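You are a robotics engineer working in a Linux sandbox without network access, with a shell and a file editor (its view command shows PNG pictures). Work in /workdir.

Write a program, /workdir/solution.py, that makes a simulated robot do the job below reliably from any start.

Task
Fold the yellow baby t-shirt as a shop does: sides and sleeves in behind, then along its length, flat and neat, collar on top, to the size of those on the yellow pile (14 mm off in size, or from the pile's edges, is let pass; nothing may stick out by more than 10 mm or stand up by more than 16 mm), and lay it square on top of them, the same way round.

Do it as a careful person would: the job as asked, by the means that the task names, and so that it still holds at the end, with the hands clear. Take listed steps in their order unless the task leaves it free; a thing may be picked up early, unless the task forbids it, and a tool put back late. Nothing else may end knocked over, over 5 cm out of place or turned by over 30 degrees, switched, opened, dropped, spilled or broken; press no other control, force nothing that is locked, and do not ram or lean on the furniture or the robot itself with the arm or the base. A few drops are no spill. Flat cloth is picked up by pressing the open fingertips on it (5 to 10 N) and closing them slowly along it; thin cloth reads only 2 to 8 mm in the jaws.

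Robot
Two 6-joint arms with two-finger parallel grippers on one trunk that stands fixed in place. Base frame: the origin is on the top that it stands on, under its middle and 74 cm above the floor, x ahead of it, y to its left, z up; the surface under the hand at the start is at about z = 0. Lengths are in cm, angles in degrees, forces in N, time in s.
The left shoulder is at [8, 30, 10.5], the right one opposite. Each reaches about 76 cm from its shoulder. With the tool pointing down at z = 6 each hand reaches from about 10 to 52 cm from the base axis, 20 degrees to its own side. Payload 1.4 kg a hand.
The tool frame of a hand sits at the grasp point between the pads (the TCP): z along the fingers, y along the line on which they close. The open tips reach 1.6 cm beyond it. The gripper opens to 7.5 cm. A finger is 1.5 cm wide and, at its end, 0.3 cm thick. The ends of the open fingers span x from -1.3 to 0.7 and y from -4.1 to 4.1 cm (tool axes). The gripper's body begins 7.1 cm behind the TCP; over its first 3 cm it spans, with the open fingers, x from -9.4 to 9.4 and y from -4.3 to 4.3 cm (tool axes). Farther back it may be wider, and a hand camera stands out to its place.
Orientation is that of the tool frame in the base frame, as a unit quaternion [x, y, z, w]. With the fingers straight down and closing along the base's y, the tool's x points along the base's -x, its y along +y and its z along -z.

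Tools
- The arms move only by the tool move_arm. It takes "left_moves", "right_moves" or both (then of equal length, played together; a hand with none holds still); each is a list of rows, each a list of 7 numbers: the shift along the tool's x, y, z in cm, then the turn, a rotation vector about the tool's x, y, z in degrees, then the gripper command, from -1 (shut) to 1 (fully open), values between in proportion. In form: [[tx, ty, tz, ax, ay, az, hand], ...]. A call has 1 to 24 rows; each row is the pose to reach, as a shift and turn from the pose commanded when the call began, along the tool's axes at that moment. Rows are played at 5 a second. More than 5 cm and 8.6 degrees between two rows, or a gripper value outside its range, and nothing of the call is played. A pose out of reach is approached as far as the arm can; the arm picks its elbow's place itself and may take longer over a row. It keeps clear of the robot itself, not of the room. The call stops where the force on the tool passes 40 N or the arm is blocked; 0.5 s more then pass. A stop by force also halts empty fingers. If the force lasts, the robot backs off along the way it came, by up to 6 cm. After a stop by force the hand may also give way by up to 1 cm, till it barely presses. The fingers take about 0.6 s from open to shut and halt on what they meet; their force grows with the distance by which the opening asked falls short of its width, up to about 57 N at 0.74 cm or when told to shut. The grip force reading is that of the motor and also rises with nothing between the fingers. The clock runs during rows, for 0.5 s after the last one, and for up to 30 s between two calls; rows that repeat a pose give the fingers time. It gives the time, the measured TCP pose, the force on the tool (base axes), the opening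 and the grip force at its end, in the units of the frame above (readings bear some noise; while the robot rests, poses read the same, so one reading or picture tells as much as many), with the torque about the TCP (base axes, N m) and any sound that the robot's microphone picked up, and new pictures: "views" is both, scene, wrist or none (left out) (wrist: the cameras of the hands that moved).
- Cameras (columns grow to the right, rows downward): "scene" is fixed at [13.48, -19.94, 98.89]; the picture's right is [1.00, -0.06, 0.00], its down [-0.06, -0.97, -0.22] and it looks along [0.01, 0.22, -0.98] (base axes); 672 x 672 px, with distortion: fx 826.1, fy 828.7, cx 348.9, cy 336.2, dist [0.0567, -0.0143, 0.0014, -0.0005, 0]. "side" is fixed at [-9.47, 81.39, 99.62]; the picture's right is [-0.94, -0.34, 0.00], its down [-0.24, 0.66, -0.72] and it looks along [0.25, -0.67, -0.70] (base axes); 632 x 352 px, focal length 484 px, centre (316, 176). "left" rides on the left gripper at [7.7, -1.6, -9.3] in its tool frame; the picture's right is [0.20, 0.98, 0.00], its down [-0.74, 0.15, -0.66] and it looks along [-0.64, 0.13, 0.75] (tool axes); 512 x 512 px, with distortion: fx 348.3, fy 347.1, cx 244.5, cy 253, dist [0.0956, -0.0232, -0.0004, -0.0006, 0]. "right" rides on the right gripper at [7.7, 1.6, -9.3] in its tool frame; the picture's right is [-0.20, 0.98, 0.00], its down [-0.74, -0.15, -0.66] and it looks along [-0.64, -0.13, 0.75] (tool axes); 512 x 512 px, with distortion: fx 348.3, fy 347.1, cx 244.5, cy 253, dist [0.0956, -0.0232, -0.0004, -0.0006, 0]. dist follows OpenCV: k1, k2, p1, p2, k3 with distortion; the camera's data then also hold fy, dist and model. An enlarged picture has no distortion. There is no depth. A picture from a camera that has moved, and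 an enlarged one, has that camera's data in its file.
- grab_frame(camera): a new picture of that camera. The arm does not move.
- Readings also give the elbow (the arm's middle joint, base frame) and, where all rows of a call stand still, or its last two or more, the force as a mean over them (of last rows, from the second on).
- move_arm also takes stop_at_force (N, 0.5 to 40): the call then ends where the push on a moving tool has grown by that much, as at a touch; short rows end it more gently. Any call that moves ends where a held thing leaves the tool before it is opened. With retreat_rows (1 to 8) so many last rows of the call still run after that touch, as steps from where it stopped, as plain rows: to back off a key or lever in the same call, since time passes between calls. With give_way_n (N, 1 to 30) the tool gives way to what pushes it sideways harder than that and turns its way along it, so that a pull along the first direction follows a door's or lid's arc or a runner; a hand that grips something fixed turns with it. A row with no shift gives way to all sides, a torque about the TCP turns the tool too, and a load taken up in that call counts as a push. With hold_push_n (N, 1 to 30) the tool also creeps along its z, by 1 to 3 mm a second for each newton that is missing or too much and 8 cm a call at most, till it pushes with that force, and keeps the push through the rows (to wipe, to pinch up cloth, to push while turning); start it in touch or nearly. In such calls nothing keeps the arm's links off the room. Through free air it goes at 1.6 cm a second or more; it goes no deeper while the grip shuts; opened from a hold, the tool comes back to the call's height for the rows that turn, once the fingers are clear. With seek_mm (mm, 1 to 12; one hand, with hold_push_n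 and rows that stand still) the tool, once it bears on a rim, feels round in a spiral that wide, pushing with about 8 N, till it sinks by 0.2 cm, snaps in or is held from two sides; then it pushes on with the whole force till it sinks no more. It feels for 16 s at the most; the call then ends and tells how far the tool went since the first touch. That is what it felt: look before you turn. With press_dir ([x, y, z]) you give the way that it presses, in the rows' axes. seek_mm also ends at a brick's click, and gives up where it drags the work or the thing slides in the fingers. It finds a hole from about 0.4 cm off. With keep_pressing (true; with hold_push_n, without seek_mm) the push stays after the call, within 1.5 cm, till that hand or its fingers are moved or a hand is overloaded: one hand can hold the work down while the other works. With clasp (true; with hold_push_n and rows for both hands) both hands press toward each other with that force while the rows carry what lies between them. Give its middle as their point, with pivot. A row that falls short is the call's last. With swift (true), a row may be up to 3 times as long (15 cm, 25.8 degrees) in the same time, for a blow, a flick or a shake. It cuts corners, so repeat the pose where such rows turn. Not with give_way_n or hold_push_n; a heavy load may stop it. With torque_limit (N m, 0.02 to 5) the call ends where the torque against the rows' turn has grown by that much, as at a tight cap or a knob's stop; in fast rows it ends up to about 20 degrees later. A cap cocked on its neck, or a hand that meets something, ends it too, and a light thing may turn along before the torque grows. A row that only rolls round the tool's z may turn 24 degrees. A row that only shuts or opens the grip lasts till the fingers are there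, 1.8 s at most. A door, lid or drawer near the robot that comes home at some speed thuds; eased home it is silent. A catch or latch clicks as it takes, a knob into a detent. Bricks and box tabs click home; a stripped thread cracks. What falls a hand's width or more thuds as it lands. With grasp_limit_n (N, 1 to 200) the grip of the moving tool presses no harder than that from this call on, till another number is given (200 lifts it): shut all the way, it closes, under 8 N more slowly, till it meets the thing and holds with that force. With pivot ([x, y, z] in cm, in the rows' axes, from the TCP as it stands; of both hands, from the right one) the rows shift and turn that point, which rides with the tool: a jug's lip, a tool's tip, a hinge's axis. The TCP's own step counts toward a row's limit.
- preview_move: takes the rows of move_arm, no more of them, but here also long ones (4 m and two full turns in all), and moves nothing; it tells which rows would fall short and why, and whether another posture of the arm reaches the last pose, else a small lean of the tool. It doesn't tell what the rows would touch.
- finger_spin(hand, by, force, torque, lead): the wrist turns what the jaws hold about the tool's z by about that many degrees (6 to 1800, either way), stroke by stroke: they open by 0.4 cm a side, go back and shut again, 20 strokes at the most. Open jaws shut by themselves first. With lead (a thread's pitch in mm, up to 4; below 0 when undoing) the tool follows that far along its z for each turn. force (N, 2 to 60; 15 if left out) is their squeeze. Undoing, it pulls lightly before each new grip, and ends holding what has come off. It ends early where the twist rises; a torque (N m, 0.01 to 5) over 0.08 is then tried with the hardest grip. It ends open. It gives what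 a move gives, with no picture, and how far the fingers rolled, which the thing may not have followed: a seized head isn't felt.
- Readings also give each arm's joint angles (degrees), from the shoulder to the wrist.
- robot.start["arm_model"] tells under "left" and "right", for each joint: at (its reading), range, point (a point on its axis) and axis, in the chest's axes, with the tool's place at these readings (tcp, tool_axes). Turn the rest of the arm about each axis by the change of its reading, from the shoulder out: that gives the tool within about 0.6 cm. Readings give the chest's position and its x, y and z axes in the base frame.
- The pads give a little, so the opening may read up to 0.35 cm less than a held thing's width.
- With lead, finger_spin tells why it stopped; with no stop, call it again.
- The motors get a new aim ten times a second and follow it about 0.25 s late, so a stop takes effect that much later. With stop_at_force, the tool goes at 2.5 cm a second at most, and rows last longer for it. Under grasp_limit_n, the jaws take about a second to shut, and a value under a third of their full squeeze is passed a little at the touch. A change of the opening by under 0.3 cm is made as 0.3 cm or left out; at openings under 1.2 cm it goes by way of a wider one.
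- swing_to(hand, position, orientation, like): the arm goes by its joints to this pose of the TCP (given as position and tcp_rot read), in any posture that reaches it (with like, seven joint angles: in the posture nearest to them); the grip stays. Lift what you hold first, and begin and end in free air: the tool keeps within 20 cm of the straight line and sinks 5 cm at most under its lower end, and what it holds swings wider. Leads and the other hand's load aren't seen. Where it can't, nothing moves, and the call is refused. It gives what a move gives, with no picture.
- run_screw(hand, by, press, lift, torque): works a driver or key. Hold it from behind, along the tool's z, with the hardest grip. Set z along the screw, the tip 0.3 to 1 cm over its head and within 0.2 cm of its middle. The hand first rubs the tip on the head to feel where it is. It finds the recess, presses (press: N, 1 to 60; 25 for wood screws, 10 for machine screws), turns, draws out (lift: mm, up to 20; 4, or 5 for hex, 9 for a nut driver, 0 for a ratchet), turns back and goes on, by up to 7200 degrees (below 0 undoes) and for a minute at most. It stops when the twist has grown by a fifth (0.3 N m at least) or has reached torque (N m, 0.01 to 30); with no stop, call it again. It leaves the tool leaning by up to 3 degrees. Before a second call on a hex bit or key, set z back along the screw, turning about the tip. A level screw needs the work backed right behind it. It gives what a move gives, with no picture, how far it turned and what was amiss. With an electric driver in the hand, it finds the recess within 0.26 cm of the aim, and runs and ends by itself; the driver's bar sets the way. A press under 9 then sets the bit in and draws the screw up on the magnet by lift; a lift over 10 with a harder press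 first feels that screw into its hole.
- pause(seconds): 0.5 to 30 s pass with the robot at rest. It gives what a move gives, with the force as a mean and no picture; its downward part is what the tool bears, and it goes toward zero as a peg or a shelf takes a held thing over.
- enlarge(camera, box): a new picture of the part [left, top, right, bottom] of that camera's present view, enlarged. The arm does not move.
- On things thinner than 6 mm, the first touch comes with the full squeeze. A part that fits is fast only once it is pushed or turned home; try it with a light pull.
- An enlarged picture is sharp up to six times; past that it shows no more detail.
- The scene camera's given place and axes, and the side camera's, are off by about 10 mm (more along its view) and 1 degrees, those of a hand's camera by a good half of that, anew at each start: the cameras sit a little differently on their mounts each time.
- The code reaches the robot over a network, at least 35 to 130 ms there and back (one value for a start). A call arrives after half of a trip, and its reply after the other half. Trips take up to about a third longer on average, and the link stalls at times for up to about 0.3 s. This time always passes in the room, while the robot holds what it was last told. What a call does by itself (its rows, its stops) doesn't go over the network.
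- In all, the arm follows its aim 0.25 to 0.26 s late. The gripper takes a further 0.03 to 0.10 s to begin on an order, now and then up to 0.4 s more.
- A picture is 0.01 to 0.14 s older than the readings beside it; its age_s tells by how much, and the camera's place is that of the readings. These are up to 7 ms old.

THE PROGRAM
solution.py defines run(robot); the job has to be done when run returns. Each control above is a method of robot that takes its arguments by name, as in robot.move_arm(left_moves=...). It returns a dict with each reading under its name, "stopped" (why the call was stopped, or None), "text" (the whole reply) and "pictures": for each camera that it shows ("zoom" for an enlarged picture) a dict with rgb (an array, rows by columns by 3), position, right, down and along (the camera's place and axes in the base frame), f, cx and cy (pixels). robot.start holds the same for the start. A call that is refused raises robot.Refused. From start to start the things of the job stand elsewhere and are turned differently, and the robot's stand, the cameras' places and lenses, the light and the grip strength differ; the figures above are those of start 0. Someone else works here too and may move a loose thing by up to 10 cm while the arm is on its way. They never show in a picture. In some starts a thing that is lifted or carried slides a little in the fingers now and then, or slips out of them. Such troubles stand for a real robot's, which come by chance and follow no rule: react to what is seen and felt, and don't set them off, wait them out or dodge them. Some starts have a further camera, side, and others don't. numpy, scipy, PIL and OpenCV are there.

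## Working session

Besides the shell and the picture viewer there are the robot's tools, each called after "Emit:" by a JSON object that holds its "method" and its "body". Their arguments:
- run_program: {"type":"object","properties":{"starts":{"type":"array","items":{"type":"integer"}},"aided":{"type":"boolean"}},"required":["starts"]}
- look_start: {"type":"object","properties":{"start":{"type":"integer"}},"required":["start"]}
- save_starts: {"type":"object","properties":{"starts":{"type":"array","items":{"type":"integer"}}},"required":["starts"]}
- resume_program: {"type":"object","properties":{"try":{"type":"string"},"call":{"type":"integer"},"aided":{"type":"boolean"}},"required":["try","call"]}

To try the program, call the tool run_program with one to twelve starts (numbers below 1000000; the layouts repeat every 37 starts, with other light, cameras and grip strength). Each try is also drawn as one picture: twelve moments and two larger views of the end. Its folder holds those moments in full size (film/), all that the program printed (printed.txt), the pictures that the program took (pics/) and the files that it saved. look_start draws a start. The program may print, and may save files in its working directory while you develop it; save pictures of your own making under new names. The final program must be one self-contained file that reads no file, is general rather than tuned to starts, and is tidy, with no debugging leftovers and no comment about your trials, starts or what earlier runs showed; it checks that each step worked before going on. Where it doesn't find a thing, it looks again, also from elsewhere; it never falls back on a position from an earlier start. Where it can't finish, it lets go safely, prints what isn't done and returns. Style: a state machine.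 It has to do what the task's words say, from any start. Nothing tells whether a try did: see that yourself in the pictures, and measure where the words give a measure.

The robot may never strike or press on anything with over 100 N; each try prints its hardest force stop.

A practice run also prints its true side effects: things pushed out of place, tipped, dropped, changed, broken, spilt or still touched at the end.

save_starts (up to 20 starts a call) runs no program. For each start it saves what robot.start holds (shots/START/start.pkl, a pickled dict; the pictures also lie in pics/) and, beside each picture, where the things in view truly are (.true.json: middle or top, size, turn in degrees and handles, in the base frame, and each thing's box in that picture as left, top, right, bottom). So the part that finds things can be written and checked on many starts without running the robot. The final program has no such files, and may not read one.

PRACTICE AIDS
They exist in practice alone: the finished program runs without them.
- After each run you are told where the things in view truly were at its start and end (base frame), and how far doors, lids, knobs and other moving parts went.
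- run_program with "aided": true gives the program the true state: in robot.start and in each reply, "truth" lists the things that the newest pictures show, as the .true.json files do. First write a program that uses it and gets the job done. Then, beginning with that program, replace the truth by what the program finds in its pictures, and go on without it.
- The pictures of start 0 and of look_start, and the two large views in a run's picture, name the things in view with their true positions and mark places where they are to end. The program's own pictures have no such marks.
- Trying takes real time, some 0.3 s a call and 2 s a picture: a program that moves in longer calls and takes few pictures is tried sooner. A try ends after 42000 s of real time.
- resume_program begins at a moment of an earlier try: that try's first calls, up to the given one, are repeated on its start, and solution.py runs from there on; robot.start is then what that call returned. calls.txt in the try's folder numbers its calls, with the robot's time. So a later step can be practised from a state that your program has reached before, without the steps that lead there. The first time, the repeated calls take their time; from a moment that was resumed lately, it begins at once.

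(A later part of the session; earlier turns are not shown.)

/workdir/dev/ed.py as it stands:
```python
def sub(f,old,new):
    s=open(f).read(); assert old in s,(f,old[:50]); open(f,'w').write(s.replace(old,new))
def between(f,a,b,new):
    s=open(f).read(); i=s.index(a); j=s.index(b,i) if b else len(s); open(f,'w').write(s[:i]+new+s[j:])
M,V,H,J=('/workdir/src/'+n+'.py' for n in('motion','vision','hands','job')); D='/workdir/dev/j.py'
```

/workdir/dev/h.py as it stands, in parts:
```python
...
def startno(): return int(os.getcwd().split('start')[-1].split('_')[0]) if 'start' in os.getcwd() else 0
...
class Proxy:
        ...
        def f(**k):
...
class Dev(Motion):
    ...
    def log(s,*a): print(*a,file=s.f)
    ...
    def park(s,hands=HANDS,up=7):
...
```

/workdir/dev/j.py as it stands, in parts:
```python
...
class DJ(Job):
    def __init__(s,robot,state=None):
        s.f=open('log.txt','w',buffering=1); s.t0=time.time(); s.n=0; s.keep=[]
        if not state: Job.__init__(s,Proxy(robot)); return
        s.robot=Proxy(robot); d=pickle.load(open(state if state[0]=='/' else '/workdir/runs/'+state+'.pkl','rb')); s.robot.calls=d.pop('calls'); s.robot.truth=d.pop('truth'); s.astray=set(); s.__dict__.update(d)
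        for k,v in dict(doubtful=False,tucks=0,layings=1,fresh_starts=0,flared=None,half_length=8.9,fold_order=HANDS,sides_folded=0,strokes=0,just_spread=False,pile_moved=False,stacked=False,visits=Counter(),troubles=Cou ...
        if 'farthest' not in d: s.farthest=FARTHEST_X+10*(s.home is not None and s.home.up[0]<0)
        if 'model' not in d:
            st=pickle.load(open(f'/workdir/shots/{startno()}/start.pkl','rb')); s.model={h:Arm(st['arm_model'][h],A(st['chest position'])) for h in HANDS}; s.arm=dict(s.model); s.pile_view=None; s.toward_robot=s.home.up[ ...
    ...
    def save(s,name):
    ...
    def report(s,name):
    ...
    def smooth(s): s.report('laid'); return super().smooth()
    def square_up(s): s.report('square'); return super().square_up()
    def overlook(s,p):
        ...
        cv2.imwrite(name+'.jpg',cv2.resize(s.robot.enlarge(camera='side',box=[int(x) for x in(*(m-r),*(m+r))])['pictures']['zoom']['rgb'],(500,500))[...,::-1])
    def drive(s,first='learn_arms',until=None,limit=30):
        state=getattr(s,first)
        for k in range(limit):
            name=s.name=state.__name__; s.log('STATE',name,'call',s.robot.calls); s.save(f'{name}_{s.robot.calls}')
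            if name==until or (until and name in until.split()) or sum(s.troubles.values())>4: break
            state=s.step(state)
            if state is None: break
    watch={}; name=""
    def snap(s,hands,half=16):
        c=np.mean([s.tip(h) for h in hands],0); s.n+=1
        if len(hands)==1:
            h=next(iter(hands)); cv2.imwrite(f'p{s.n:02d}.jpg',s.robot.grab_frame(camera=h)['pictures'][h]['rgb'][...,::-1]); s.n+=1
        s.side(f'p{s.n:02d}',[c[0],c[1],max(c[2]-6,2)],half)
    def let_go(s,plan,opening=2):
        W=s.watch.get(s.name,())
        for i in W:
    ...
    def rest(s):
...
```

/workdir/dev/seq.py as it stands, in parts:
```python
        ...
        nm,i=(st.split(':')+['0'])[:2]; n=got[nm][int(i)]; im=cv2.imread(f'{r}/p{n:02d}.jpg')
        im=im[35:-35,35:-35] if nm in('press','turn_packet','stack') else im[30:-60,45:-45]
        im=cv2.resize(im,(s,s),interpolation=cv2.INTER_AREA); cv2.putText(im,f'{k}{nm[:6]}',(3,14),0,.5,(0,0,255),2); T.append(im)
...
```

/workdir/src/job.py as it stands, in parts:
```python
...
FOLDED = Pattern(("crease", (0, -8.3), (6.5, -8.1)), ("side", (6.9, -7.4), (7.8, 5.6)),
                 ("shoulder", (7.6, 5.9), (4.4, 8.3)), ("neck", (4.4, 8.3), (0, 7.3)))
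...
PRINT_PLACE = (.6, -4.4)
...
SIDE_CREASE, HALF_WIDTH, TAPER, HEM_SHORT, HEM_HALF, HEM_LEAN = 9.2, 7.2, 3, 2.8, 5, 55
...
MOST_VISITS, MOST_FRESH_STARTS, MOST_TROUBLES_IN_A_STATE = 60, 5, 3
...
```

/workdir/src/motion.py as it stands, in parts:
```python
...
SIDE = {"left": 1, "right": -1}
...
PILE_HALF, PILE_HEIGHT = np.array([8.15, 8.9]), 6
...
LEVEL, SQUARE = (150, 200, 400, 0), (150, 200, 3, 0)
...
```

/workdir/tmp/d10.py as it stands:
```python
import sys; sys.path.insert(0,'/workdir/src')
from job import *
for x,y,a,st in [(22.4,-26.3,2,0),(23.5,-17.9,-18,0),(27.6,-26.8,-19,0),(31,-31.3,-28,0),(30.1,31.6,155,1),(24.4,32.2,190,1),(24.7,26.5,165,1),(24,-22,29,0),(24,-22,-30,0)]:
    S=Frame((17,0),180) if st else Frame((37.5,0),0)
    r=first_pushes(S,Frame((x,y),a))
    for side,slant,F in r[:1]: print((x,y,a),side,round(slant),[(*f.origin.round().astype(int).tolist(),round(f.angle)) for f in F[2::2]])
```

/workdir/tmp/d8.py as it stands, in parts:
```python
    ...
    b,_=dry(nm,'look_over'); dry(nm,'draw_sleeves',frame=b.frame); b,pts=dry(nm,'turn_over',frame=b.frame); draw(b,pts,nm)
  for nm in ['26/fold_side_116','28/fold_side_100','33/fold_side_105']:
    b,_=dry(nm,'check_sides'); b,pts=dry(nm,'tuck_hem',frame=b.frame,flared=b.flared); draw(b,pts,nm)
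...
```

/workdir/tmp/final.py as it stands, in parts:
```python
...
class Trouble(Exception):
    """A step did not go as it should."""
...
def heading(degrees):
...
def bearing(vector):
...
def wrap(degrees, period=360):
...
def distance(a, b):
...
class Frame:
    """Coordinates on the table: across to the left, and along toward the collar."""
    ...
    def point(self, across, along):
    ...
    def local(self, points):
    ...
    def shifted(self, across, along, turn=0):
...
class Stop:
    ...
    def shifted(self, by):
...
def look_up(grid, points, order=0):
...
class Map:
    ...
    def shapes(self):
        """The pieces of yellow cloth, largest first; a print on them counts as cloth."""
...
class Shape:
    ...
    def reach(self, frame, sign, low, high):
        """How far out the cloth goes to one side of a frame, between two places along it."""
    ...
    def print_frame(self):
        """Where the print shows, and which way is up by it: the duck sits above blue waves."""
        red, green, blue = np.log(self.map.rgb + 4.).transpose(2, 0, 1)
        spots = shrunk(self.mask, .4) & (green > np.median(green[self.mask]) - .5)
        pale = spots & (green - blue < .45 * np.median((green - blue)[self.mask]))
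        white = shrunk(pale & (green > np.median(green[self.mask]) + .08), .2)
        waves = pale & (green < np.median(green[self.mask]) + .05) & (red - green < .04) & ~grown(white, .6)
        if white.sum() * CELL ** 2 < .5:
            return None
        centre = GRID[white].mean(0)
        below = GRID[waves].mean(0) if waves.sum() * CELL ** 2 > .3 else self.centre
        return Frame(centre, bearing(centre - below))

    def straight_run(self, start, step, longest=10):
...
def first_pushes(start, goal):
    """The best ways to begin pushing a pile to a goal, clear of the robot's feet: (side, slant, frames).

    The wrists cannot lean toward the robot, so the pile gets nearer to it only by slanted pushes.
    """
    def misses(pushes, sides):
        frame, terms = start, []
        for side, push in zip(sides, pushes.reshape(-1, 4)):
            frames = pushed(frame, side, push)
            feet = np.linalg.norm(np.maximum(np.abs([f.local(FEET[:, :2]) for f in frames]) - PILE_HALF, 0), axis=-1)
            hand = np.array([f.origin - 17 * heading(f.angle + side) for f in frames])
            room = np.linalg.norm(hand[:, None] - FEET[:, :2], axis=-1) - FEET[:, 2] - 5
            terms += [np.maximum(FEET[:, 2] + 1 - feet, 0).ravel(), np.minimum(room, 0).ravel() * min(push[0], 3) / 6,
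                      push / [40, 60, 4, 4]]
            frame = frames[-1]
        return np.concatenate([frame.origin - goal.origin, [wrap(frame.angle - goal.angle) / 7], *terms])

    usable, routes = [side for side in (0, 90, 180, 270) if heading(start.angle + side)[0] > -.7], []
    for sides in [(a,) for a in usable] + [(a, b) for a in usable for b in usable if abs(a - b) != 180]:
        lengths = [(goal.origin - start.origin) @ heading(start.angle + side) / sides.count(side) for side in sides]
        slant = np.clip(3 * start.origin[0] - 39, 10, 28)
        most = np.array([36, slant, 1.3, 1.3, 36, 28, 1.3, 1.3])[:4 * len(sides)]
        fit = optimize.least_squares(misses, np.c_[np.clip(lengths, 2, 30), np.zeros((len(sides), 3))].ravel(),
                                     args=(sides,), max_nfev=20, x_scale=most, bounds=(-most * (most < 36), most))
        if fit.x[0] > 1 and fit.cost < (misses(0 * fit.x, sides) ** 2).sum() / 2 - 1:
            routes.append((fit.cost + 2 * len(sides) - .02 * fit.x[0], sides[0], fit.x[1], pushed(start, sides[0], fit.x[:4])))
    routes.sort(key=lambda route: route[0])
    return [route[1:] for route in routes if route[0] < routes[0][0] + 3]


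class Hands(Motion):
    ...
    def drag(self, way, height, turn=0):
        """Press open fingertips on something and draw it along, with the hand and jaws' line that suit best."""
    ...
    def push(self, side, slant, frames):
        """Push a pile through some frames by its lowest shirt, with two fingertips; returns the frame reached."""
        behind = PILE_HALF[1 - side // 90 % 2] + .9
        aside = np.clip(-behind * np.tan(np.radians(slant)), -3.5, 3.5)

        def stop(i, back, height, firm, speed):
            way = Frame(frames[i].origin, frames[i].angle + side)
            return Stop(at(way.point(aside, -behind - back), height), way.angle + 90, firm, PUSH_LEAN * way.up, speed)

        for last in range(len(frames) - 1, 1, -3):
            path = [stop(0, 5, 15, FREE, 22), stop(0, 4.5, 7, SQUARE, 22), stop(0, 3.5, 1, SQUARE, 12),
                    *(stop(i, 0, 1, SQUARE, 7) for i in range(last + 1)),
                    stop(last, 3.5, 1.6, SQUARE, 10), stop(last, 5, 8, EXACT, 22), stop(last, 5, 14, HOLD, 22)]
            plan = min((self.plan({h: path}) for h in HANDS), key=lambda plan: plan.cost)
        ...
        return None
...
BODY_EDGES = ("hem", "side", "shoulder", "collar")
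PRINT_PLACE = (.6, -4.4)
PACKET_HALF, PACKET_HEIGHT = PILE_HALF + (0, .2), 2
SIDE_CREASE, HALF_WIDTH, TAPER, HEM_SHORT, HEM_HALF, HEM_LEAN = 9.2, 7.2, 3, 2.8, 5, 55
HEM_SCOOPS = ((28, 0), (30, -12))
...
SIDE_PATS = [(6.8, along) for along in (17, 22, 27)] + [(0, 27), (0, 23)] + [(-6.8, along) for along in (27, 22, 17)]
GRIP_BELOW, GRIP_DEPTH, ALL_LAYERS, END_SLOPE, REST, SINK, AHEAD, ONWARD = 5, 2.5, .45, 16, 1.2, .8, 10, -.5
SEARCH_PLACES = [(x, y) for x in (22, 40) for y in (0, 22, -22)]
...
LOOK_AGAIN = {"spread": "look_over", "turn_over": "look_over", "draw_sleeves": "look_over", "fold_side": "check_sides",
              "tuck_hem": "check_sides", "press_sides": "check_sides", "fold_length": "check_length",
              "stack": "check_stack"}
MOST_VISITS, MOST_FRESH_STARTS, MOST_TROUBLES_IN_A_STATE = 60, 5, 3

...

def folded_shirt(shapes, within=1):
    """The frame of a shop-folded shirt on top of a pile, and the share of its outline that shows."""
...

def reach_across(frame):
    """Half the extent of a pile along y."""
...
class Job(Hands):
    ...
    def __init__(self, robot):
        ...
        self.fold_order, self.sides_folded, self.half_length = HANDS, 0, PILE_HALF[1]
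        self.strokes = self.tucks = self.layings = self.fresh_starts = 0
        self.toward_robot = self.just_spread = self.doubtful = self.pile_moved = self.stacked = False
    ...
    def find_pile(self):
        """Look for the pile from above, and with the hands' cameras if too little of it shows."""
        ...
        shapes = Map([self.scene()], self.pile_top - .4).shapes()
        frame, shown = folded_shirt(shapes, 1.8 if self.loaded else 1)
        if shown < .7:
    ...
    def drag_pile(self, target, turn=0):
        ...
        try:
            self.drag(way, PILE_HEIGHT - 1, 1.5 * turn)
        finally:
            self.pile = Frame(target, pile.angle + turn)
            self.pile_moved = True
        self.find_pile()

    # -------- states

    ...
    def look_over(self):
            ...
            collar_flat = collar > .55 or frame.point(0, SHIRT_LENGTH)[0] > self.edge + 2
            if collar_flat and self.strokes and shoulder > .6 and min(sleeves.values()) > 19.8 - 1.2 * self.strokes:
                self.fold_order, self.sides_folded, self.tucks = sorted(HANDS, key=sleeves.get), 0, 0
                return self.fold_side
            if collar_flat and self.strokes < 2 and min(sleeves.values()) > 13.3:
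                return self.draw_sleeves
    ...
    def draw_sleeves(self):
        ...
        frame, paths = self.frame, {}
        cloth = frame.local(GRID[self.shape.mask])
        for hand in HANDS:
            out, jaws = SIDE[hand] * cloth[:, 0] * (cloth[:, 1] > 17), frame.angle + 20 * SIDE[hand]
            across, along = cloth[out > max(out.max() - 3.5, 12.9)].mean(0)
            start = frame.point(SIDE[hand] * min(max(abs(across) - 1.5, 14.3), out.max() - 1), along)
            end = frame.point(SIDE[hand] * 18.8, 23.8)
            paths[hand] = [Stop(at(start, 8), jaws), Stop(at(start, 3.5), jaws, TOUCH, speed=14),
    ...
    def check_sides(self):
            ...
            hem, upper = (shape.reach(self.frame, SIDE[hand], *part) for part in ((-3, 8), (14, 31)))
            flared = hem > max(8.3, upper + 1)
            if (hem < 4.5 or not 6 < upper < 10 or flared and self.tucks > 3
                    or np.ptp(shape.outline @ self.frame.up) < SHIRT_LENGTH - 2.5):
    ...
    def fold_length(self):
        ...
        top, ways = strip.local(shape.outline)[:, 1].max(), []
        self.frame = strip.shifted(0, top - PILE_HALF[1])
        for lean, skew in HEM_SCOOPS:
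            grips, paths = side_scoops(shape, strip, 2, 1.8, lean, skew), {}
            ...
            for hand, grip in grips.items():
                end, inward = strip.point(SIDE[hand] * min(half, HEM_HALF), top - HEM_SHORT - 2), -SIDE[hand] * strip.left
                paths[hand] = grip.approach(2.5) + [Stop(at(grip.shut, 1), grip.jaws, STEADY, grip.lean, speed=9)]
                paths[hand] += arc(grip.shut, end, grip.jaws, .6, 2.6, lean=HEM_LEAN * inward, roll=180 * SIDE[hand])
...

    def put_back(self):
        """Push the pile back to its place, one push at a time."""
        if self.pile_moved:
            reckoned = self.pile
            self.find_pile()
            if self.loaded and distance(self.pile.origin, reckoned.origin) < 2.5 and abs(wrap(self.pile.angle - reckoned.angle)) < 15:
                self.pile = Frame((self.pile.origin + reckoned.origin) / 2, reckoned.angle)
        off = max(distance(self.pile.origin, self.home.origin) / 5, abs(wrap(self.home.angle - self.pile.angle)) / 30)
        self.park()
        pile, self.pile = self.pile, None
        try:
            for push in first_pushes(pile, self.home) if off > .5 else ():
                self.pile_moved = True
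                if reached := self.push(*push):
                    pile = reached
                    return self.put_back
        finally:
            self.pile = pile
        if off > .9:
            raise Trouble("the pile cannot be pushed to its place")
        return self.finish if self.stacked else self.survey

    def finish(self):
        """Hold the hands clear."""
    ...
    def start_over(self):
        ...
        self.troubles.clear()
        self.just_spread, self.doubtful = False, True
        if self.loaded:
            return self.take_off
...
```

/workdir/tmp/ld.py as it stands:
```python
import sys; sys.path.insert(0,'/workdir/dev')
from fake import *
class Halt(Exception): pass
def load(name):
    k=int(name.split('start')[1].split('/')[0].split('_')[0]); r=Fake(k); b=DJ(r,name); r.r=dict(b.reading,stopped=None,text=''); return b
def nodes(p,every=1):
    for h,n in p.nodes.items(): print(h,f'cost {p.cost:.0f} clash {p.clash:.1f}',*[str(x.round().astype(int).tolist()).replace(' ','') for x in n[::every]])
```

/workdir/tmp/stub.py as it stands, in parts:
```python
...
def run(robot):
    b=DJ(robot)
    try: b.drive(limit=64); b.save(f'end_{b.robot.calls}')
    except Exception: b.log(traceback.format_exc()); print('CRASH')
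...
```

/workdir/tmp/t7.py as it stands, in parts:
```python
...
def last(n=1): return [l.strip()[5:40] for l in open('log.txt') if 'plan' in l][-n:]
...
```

View /workdir/tmp/a.jpg

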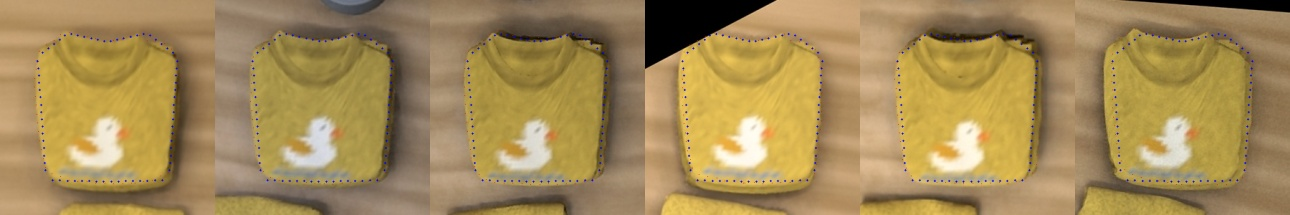

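```bash
cd /workdir; cp -r src tmp/src_116
cat > tmp/x1.py <<'E'
import sys; sys.path.insert(0,'/workdir/dev')
from ed import *
sub(V,'''        centre = GRID[white].mean(0)
        below = GRID[waves].mean(0) if waves.sum() * CELL ** 2 > .3 else self.centre
        return Frame(centre, bearing(centre - below))
''','''        centre, line = GRID[white].mean(0), GRID[waves]
        if len(line) * CELL ** 2 < .3:
            return Frame(centre, bearing(centre - self.centre))
        up = bearing(centre - line.mean(0))
        spreads, ways = np.linalg.eigh(np.cov(line.T))
        return Frame(centre, up + wrap(bearing(ways[:, 0]) - up, 180) * (spreads[1] > 2 + 20 * spreads[0]))
''')
between(J,'def folded_shirt','def reach_across','''def folded_shirt(shapes, neat=True):
    """The frame of a shop-folded shirt on top of a pile, and the share of its outline that shows.

    The outline is blurred by the shirts below, so on a neat shirt the print has its say too.
    """
    found, within = [(0, None)], 1 if neat else 1.8
    for shape in shapes[:3]:
        shape = shape.top()
        duck = shape.print_frame()
        if duck is None or shape.area > 400:
            continue
        for turn in (0, 90, 180, 270):
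            frame = FOLDED.fit(shape, duck.angle + turn + np.arange(-40, 41, 10))
            share = FOLDED.share(shape, frame, within=within)
            if distance(frame.local(duck.origin), PRINT_PLACE) > 1 + within or share < .75:
                continue
            shown = share * np.mean(~look_up(shape.hidden, frame.point(*FOLDED.points.T)))
            if neat and not look_up(shape.hidden, duck.origin + 3 * heading(np.arange(0, 360, 45))).any():
                askew = wrap(duck.angle - frame.angle)
                frame = frame.shifted(0, 0, .4 * askew * (abs(askew) < 6))
                frame = frame.shifted(*.7 * (frame.local(duck.origin) - PRINT_PLACE))
            found.append((shown, frame))
    return max(found, key=lambda f: f[0])[::-1]


''')
s=open(J).read(); s=s.replace('folded_shirt(shapes, 1.8 if self.loaded else 1)','folded_shirt(shapes, not self.loaded)'); open(J,'w').write(s)
sub(J,'PRINT_PLACE = (.6, -4.4)','PRINT_PLACE = (.45, -4.5)')
sub(J,'= 9.2, 7.2, 3, 2.8, 5, 55','= 9.6, 7.6, 4.2, 2.8, 4.5, 55')
sub(J,'= 5, 2.5, .45, 16','= 5, 2.8, .45, 16')
sub(J,'flared = hem > max(8.3, upper + 1)','flared = hem > max(8.5, upper + .5)')
sub(J,'if (hem < 4.5 or not 6 < upper < 10','if (hem < 4.2 or not 6.4 < upper < 10.2')
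sub(J,'''        self.frame = strip.shifted(0, top - PILE_HALF[1])
''','''        middle = (shape.reach(strip, 1, 23, 29) - shape.reach(strip, -1, 23, 29)) / 2
        self.frame = strip.shifted(0, top - PILE_HALF[1])
''')
sub(J,'''                end, inward = strip.point(SIDE[hand] * min(half, HEM_HALF), top - HEM_SHORT - 2), -SIDE[hand] * strip.left
''','''                end = strip.point(middle + SIDE[hand] * min(half, HEM_HALF), top - HEM_SHORT - 2)
                inward = -SIDE[hand] * strip.left
''')
sub(J,'''        cloth = frame.local(GRID[self.shape.mask])
''','''        cloth = frame.local(GRID[self.shape.mask])
        drift = np.clip(self.place.local(frame.point(0, 24))[0], -2, 2)
''')
sub(J,'end = frame.point(SIDE[hand] * 18.8, 23.8)','end = frame.point(SIDE[hand] * 18.8 - drift * (self.strokes > 0), 23.8)')
sub(J,'if collar_flat and self.strokes and shoulder > .6 and','if collar_flat and 0 < self.strokes <= MOST_STROKES and shoulder > .6 and')
sub(J,'if collar_flat and self.strokes < 2 and','if collar_flat and self.strokes < MOST_STROKES and')
sub(J,'MOST_VISITS, MOST_FRESH_STARTS, MOST_TROUBLES_IN_A_STATE = 60, 5, 3','MOST_VISITS, MOST_FRESH_STARTS, MOST_TROUBLES_IN_A_STATE, MOST_STROKES = 60, 5, 3, 2')
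sub(J,'''        self.just_spread, self.doubtful = False, True
''','''        self.just_spread, self.doubtful, self.strokes, self.pushes = False, True, MOST_STROKES + 1, 0
''')
sub(J,'self.strokes = self.tucks = self.layings = self.fresh_starts = 0','self.strokes = self.tucks = self.layings = self.pushes = self.fresh_starts = 0')
between(J,'    def put_back','    def finish','''    def put_back(self):
        """Push the pile back to its place, one push at a time; each further push has to be more needed."""
        if self.pile_moved:
            reckoned = self.pile  # dev
            self.find_pile()
            self.log("NOTE B", reckoned.local(self.pile.origin).round(1), round(wrap(self.pile.angle - reckoned.angle)))
        off = max(distance(self.pile.origin, self.home.origin) / 5, abs(wrap(self.home.angle - self.pile.angle)) / 30)
        self.park()
        pile, self.pile = self.pile, None
        try:
            for push in first_pushes(pile, self.home) if off > .5 + .1 * self.pushes else ():
                self.pile_moved, self.pushes = True, self.pushes + 1
                if reached := self.push(*push):
                    pile = reached
                    return self.put_back
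        finally:
            self.pile = pile
        if off > .9:
            raise Trouble("the pile cannot be pushed to its place")
        self.pushes = 0
        return self.finish if self.stacked else self.survey

''')
sub(J,'''                self.pile_moved, self.pushes = True, self.pushes + 1
                if reached := self.push(*push):
                    pile = reached
''','''                self.pile_moved = True
                if reached := self.push(*push):
                    pile, self.pushes = reached, self.pushes + 1
''')
sub(J,'if off > .5 + .1 * self.pushes else ()','if off > .45 + .08 * self.pushes else ()')
sub(H,'*(stop(i, 0, 1, SQUARE, 7) for i in range(last + 1)),','*(stop(i, -1.5, 1, SQUARE, 7) for i in range(last + 1)),')
sub(H,'slant = np.clip(3 * start.origin[0] - 39, 10, 28)','slant = np.clip(3 * start.origin[0] - 39, 10, 24)')
sub(H,'most = np.array([36, slant, 1.3, 1.3, 36, 28, 1.3, 1.3])','most = np.array([36, slant, 1.4, 1.4, 36, 24, 1.4, 1.4])')
sub(J,'''            self.drag(way, PILE_HEIGHT - 1, 1.5 * turn)''','''            stiff = min(distance(pile.origin, arm.base) for arm in self.arm.values()) < 21
            self.drag(way, PILE_HEIGHT - (.7 if stiff else 1), 1.5 * turn)''')
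sub(D,'dict(doubtful=False,','dict(pushes=0,doubtful=False,')
sub(D,'sum(s.troubles.values())>4','sum(s.troubles.values())>s.most')
sub(D,'watch={}; name=""','watch={}; name=""; most=5')
E
python3 tmp/x1.py; cat dev/build.py; python3 tmp/e12.py | tr -s ' ' | sed 's/array//; s/np.float64//g; s/white.*fit//' | tr '\n' ';'; echo; python3 tmp/d10.py; cat dev/h.py | head -30
```

```text
"""src/*.py -> one file without the logging"""
import ast,re,sys
out=''
for n in('motion','vision','hands','job'):
    s=open(f'/workdir/src/{n}.py').read()
    s=re.sub(r'^from (motion|vision|hands) import \*\n','\n',s)
    out+=''.join(l for l in s.splitlines(True) if 'self.log(' not in l)
head=open('/workdir/src/head.txt').read()
out=head+out; ast.parse(out)
open(sys.argv[1] if len(sys.argv)>1 else '/workdir/solution.py','w').write(out); print(len(out.splitlines()),'lines')
5 [29. 42.]  (([0.3, 0.2]), -0.2, (0.39));10 [29. 27.]  (([ 0.2, -0.2]), 0.5, (1.0));11 [31. 40.]  (([0.3, 0.8]), 0.1, (0.67));12 [ 25. -27.]  (([-0.1, 0.1]), 0.4, (0.89));15 [24. 41.]  (([ 0.5, -0.1]), 4.9, (0.39));17 [ 31. -23.]  (([0.2, 0.3]), 0.6, (1.0));20 [ 24. -18.]  (([-0.2, 0.1]), -0.2, (1.0));21 [25. 31.]  (([0.2, 0. ]), 1.4, (0.93));22 [30. 32.]  (([ 0.1, -0.1]), -0.4, (0.54));26 [ 27. -27.]  (([0.1, 0.2]), 0.6, (1.0));27 [ 31. -24.]  (([-0.1, -0. ]), 0.8, (0.83));29 [ 30. -31.]  (([-0. , 0.4]), 0.4, (0.8));31 [ 30. -24.]  (([0.2, 0. ]), 1.4, (0.47));33 [ 31. -31.]  (([-0.1, 0.1]), 0.6, (0.91));
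(22.4, -26.3, 2) 270 -24 [(34, -7, -6), (30, -13, -12), (26, -19, -4), (23, -26, 3)]
(23.5, -17.9, -18) 270 -24 [(35, -5, -8), (31, -10, -16), (28, -14, -18), (24, -18, -20)]
(27.6, -26.8, -19) 270 -10 [(36, -7, -6), (34, -14, -12), (31, -20, -15), (28, -27, -19)]
(31, -31.3, -28) 270 2 [(37, -8, -7), (36, -16, -13), (34, -24, -21), (31, -31, -28)]
(30.1, 31.6, 155) 270 -9 [(19, 8, 172), (22, 16, 165), (26, 24, 160), (30, 32, 155)]
(24.4, 32.2, 190) 270 -11 [(19, 8, 176), (21, 16, 171), (24, 24, 181), (24, 32, 190)]
(24.7, 26.5, 165) 270 -8 [(18, 7, 175), (20, 13, 171), (22, 20, 168), (25, 26, 165)]
(24, -22, 29) 270 -24 [(35, -6, -6), (31, -11, -12), (28, -17, -3), (25, -23, 6)]
(24, -22, -30) 270 -15 [(35, -6, -9), (32, -12, -18), (28, -17, -24), (24, -22, -30)]
"""dev harness round src/motion.py"""
import sys,os,time,pickle; sys.path[:0]=['/workdir/src','/workdir/dev']
from motion import *
from lib import project,topview,rigid2
from tv import grid
A=np.array
REF=[[21.0, 5.8, 0.2], [18.4, 2.6, 0.2], [28.9, -4.2, 0.2], [13.4, -1.0, 1.2],[16.7, 9.4, 0.3]]
def startno(): return int(os.getcwd().split('start')[-1].split('_')[0]) if 'start' in os.getcwd() else 0
def variant():
    import fcntl
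    with open('/workdir/tmp/queue','r+') as f:
        fcntl.flock(f,fcntl.LOCK_EX); L=f.read().split('\n'); f.seek(0); f.truncate(); f.write('\n'.join(L[1:]))
    print('variant',L[0]); return eval('dict('+L[0]+')')
class Proxy:
    def __init__(s,robot): s._r=robot; s.start=robot.start; s.Refused=robot.Refused; s.calls=0; s.truth=robot.start.get('truth')
    def __getattr__(s,n):
        def f(**k):
            r=getattr(s._r,n)(**k); s.calls+=1
            if r.get('truth'): s.truth=r['truth']
            return r
        return f
class Dev(Motion):
    def __init__(s,robot,state=None):
        s.f=open('log.txt','w',buffering=1); s.t0=time.time(); s.mem={}; s.start=startno(); s.tag=''
        if not state: return super().__init__(Proxy(robot))
        s.robot=Proxy(robot); d=pickle.load(open('/workdir/runs/'+state+'.pkl','rb')); s.robot.calls,s.robot.truth=d.pop('calls'),d.pop('truth'); s.__dict__.update(d); s.pile_top=6
        if not isinstance(s.pile,Frame): s.pile=Frame(s.mem['pile'][:2],s.mem['pyaw']+90)
    def log(s,*a): print(*a,file=s.f)
    def save(s,name):
        s.log('SAVE',name,s.robot.calls); pickle.dump(dict({k:getattr(s,k) for k in('arm','aim','grip','reading','mem','pile')},calls=s.robot.calls,truth=s.robot.truth),open(name+'.pkl','wb'))
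```

```bash
cd /workdir; sed -i "s/if 'self.log(' not in l)/if 'self.log(' not in l and not l.rstrip().endswith('# dev'))/" dev/build.py; head -12 tmp/d8.py | cut -c1-260; cat > tmp/d11.py <<'E'
from ld import *
import glob
def dry(nm,state,**kw):
    b=load(nm); b.__dict__.update(kw); b.find_shirt=lambda *a,**k:b.shape; b.confirm=lambda s:None; b.offset=lambda h,s:np.zeros(2); b.find_pile=lambda:None; b.pinch=lambda g:None
    try: r=getattr(b,state)(); print(nm,state,'->',r and r.__name__,f'{b.last.cost:.0f} {b.last.clash:.1f}')
    except Trouble as e: print(nm,state,'T',e)
for k in (0,20,22,28,33):
    r=f'/workdir/runs/116_start{k}/'
    for st in ('fold_side','fold_length','draw_sleeves','put_back','start_over'):
        f=sorted(glob.glob(r+(st if st!='start_over' else 'press')+'_[0-9]*.pkl'))[-1 if st!='put_back' else 0]; dry(f[14:-4],st)
E
cd tmp/dry && PYTHONPATH=$PYTHONPATH:/workdir/tmp python3 ../d11.py 2>&1 | tail -26 | cut -c1-110
cat > /workdir/solution.py <<'E'
import sys; sys.path.insert(0,'/workdir/dev')
from j import *
FORCE={17:'turn_packet',21:'square_up',12:'press_sides'}
class B(DJ):
    forced=False; most=7
    def step(s,state):
        n=state.__name__
        if n==FORCE.get(startno()) and not s.forced:
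            s.forced=True; s.log('TROUBLE forced')
            if n=='square_up': s.report('square')
            return s.start_over
        if s.forced and n=='fold_side': return None
        return super().step(state)
def run(robot):
    if startno()%2==0: job.PATS=[(2.7,-3.3),(-2.7,-3.3),(-2.7,-6.3),(2.7,-6.3)]
    b=B(robot)
    try: b.drive(limit=80); b.save(f'end_{b.robot.calls}')
    except Exception: b.log(traceback.format_exc()); print('CRASH')
    b.rest()
E
```

```text
from e8 import *
def dry(nm,state,**k):
    b=load('115_start'+nm); b.__dict__.update(k); b.confirm=lambda s:None; b.offset=lambda h,s:np.zeros(2); b.find_shirt=lambda *a:b.shape; b.beside_pile=lambda: []
    out=[]; play=b.play
    def p(plan,*a,**k):
        if plan.done==0: out.append(f'{plan.cost:.0f}/{plan.clash:.1f}')
        return play(plan,*a,**k)
    b.play=p; pts=[]; take=b.take
    def t(paths,grips,*a,**k): pts.extend(g.point for g in grips.values()); return take(paths,grips,*a,**k)
    b.take=t
    try: r=getattr(b,state)().__name__
    except Trouble as e: r=e
116_start0/fold_side_115 fold_side -> check_sides 8 -1.2
116_start0/fold_length_137 fold_length -> check_length 4 -1.3
116_start0/draw_sleeves_101 draw_sleeves -> look_over 1 -2.0
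116_start0/put_back_212 put_back -> put_back 5514 9.3
116_start0/press_151 start_over -> survey 2 -2.0
116_start20/fold_side_92 fold_side -> check_sides 5 -1.3
116_start20/fold_length_114 fold_length -> check_length 17 -0.2
116_start20/draw_sleeves_87 draw_sleeves -> look_over 1 -3.1
116_start20/put_back_226 put_back -> put_back 6177 3.2
116_start20/press_128 start_over -> survey 1 -2.1
116_start22/fold_side_93 fold_side -> check_sides 13 -1.4
116_start22/fold_length_128 fold_length -> check_length 1 -1.8
116_start22/draw_sleeves_87 draw_sleeves -> look_over 6 -1.8
116_start22/put_back_238 put_back -> put_back 3 -1.3
116_start22/press_144 start_over -> survey 6 -0.5
116_start28/fold_side_92 fold_side -> check_sides 7 -1.3
116_start28/fold_length_123 fold_length -> check_length 3 -1.3
116_start28/draw_sleeves_87 draw_sleeves -> look_over 1 -2.7
116_start28/put_back_216 put_back -> put_back 4 -1.1
116_start28/press_137 start_over -> survey 1 -1.7
116_start33/fold_side_133 fold_side -> check_sides 14 -1.3
116_start33/fold_length_147 fold_length -> check_length 5 -1.3
116_start33/draw_sleeves_117 draw_sleeves -> look_over 3 -1.8
116_start33/put_back_223 put_back -> put_back 1144 0.7
116_start33/press_161 start_over -> survey 2 -1.3
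```

```bash
cd /workdir; cat solution.py | head -8; ls runs | tail -2; python3 -c "import ast;[ast.parse(open(f'src/{n}.py').read()) for n in ('motion','vision','hands','job')];print('ok')"
```

```text
import sys; sys.path.insert(0,'/workdir/dev')
from j import *
FORCE={17:'turn_packet',21:'square_up',12:'press_sides'}
class B(DJ):
    forced=False; most=7
    def step(s,state):
        n=state.__name__
        if n==FORCE.get(startno()) and not s.forced:
116_start31
116_start33
ok
```

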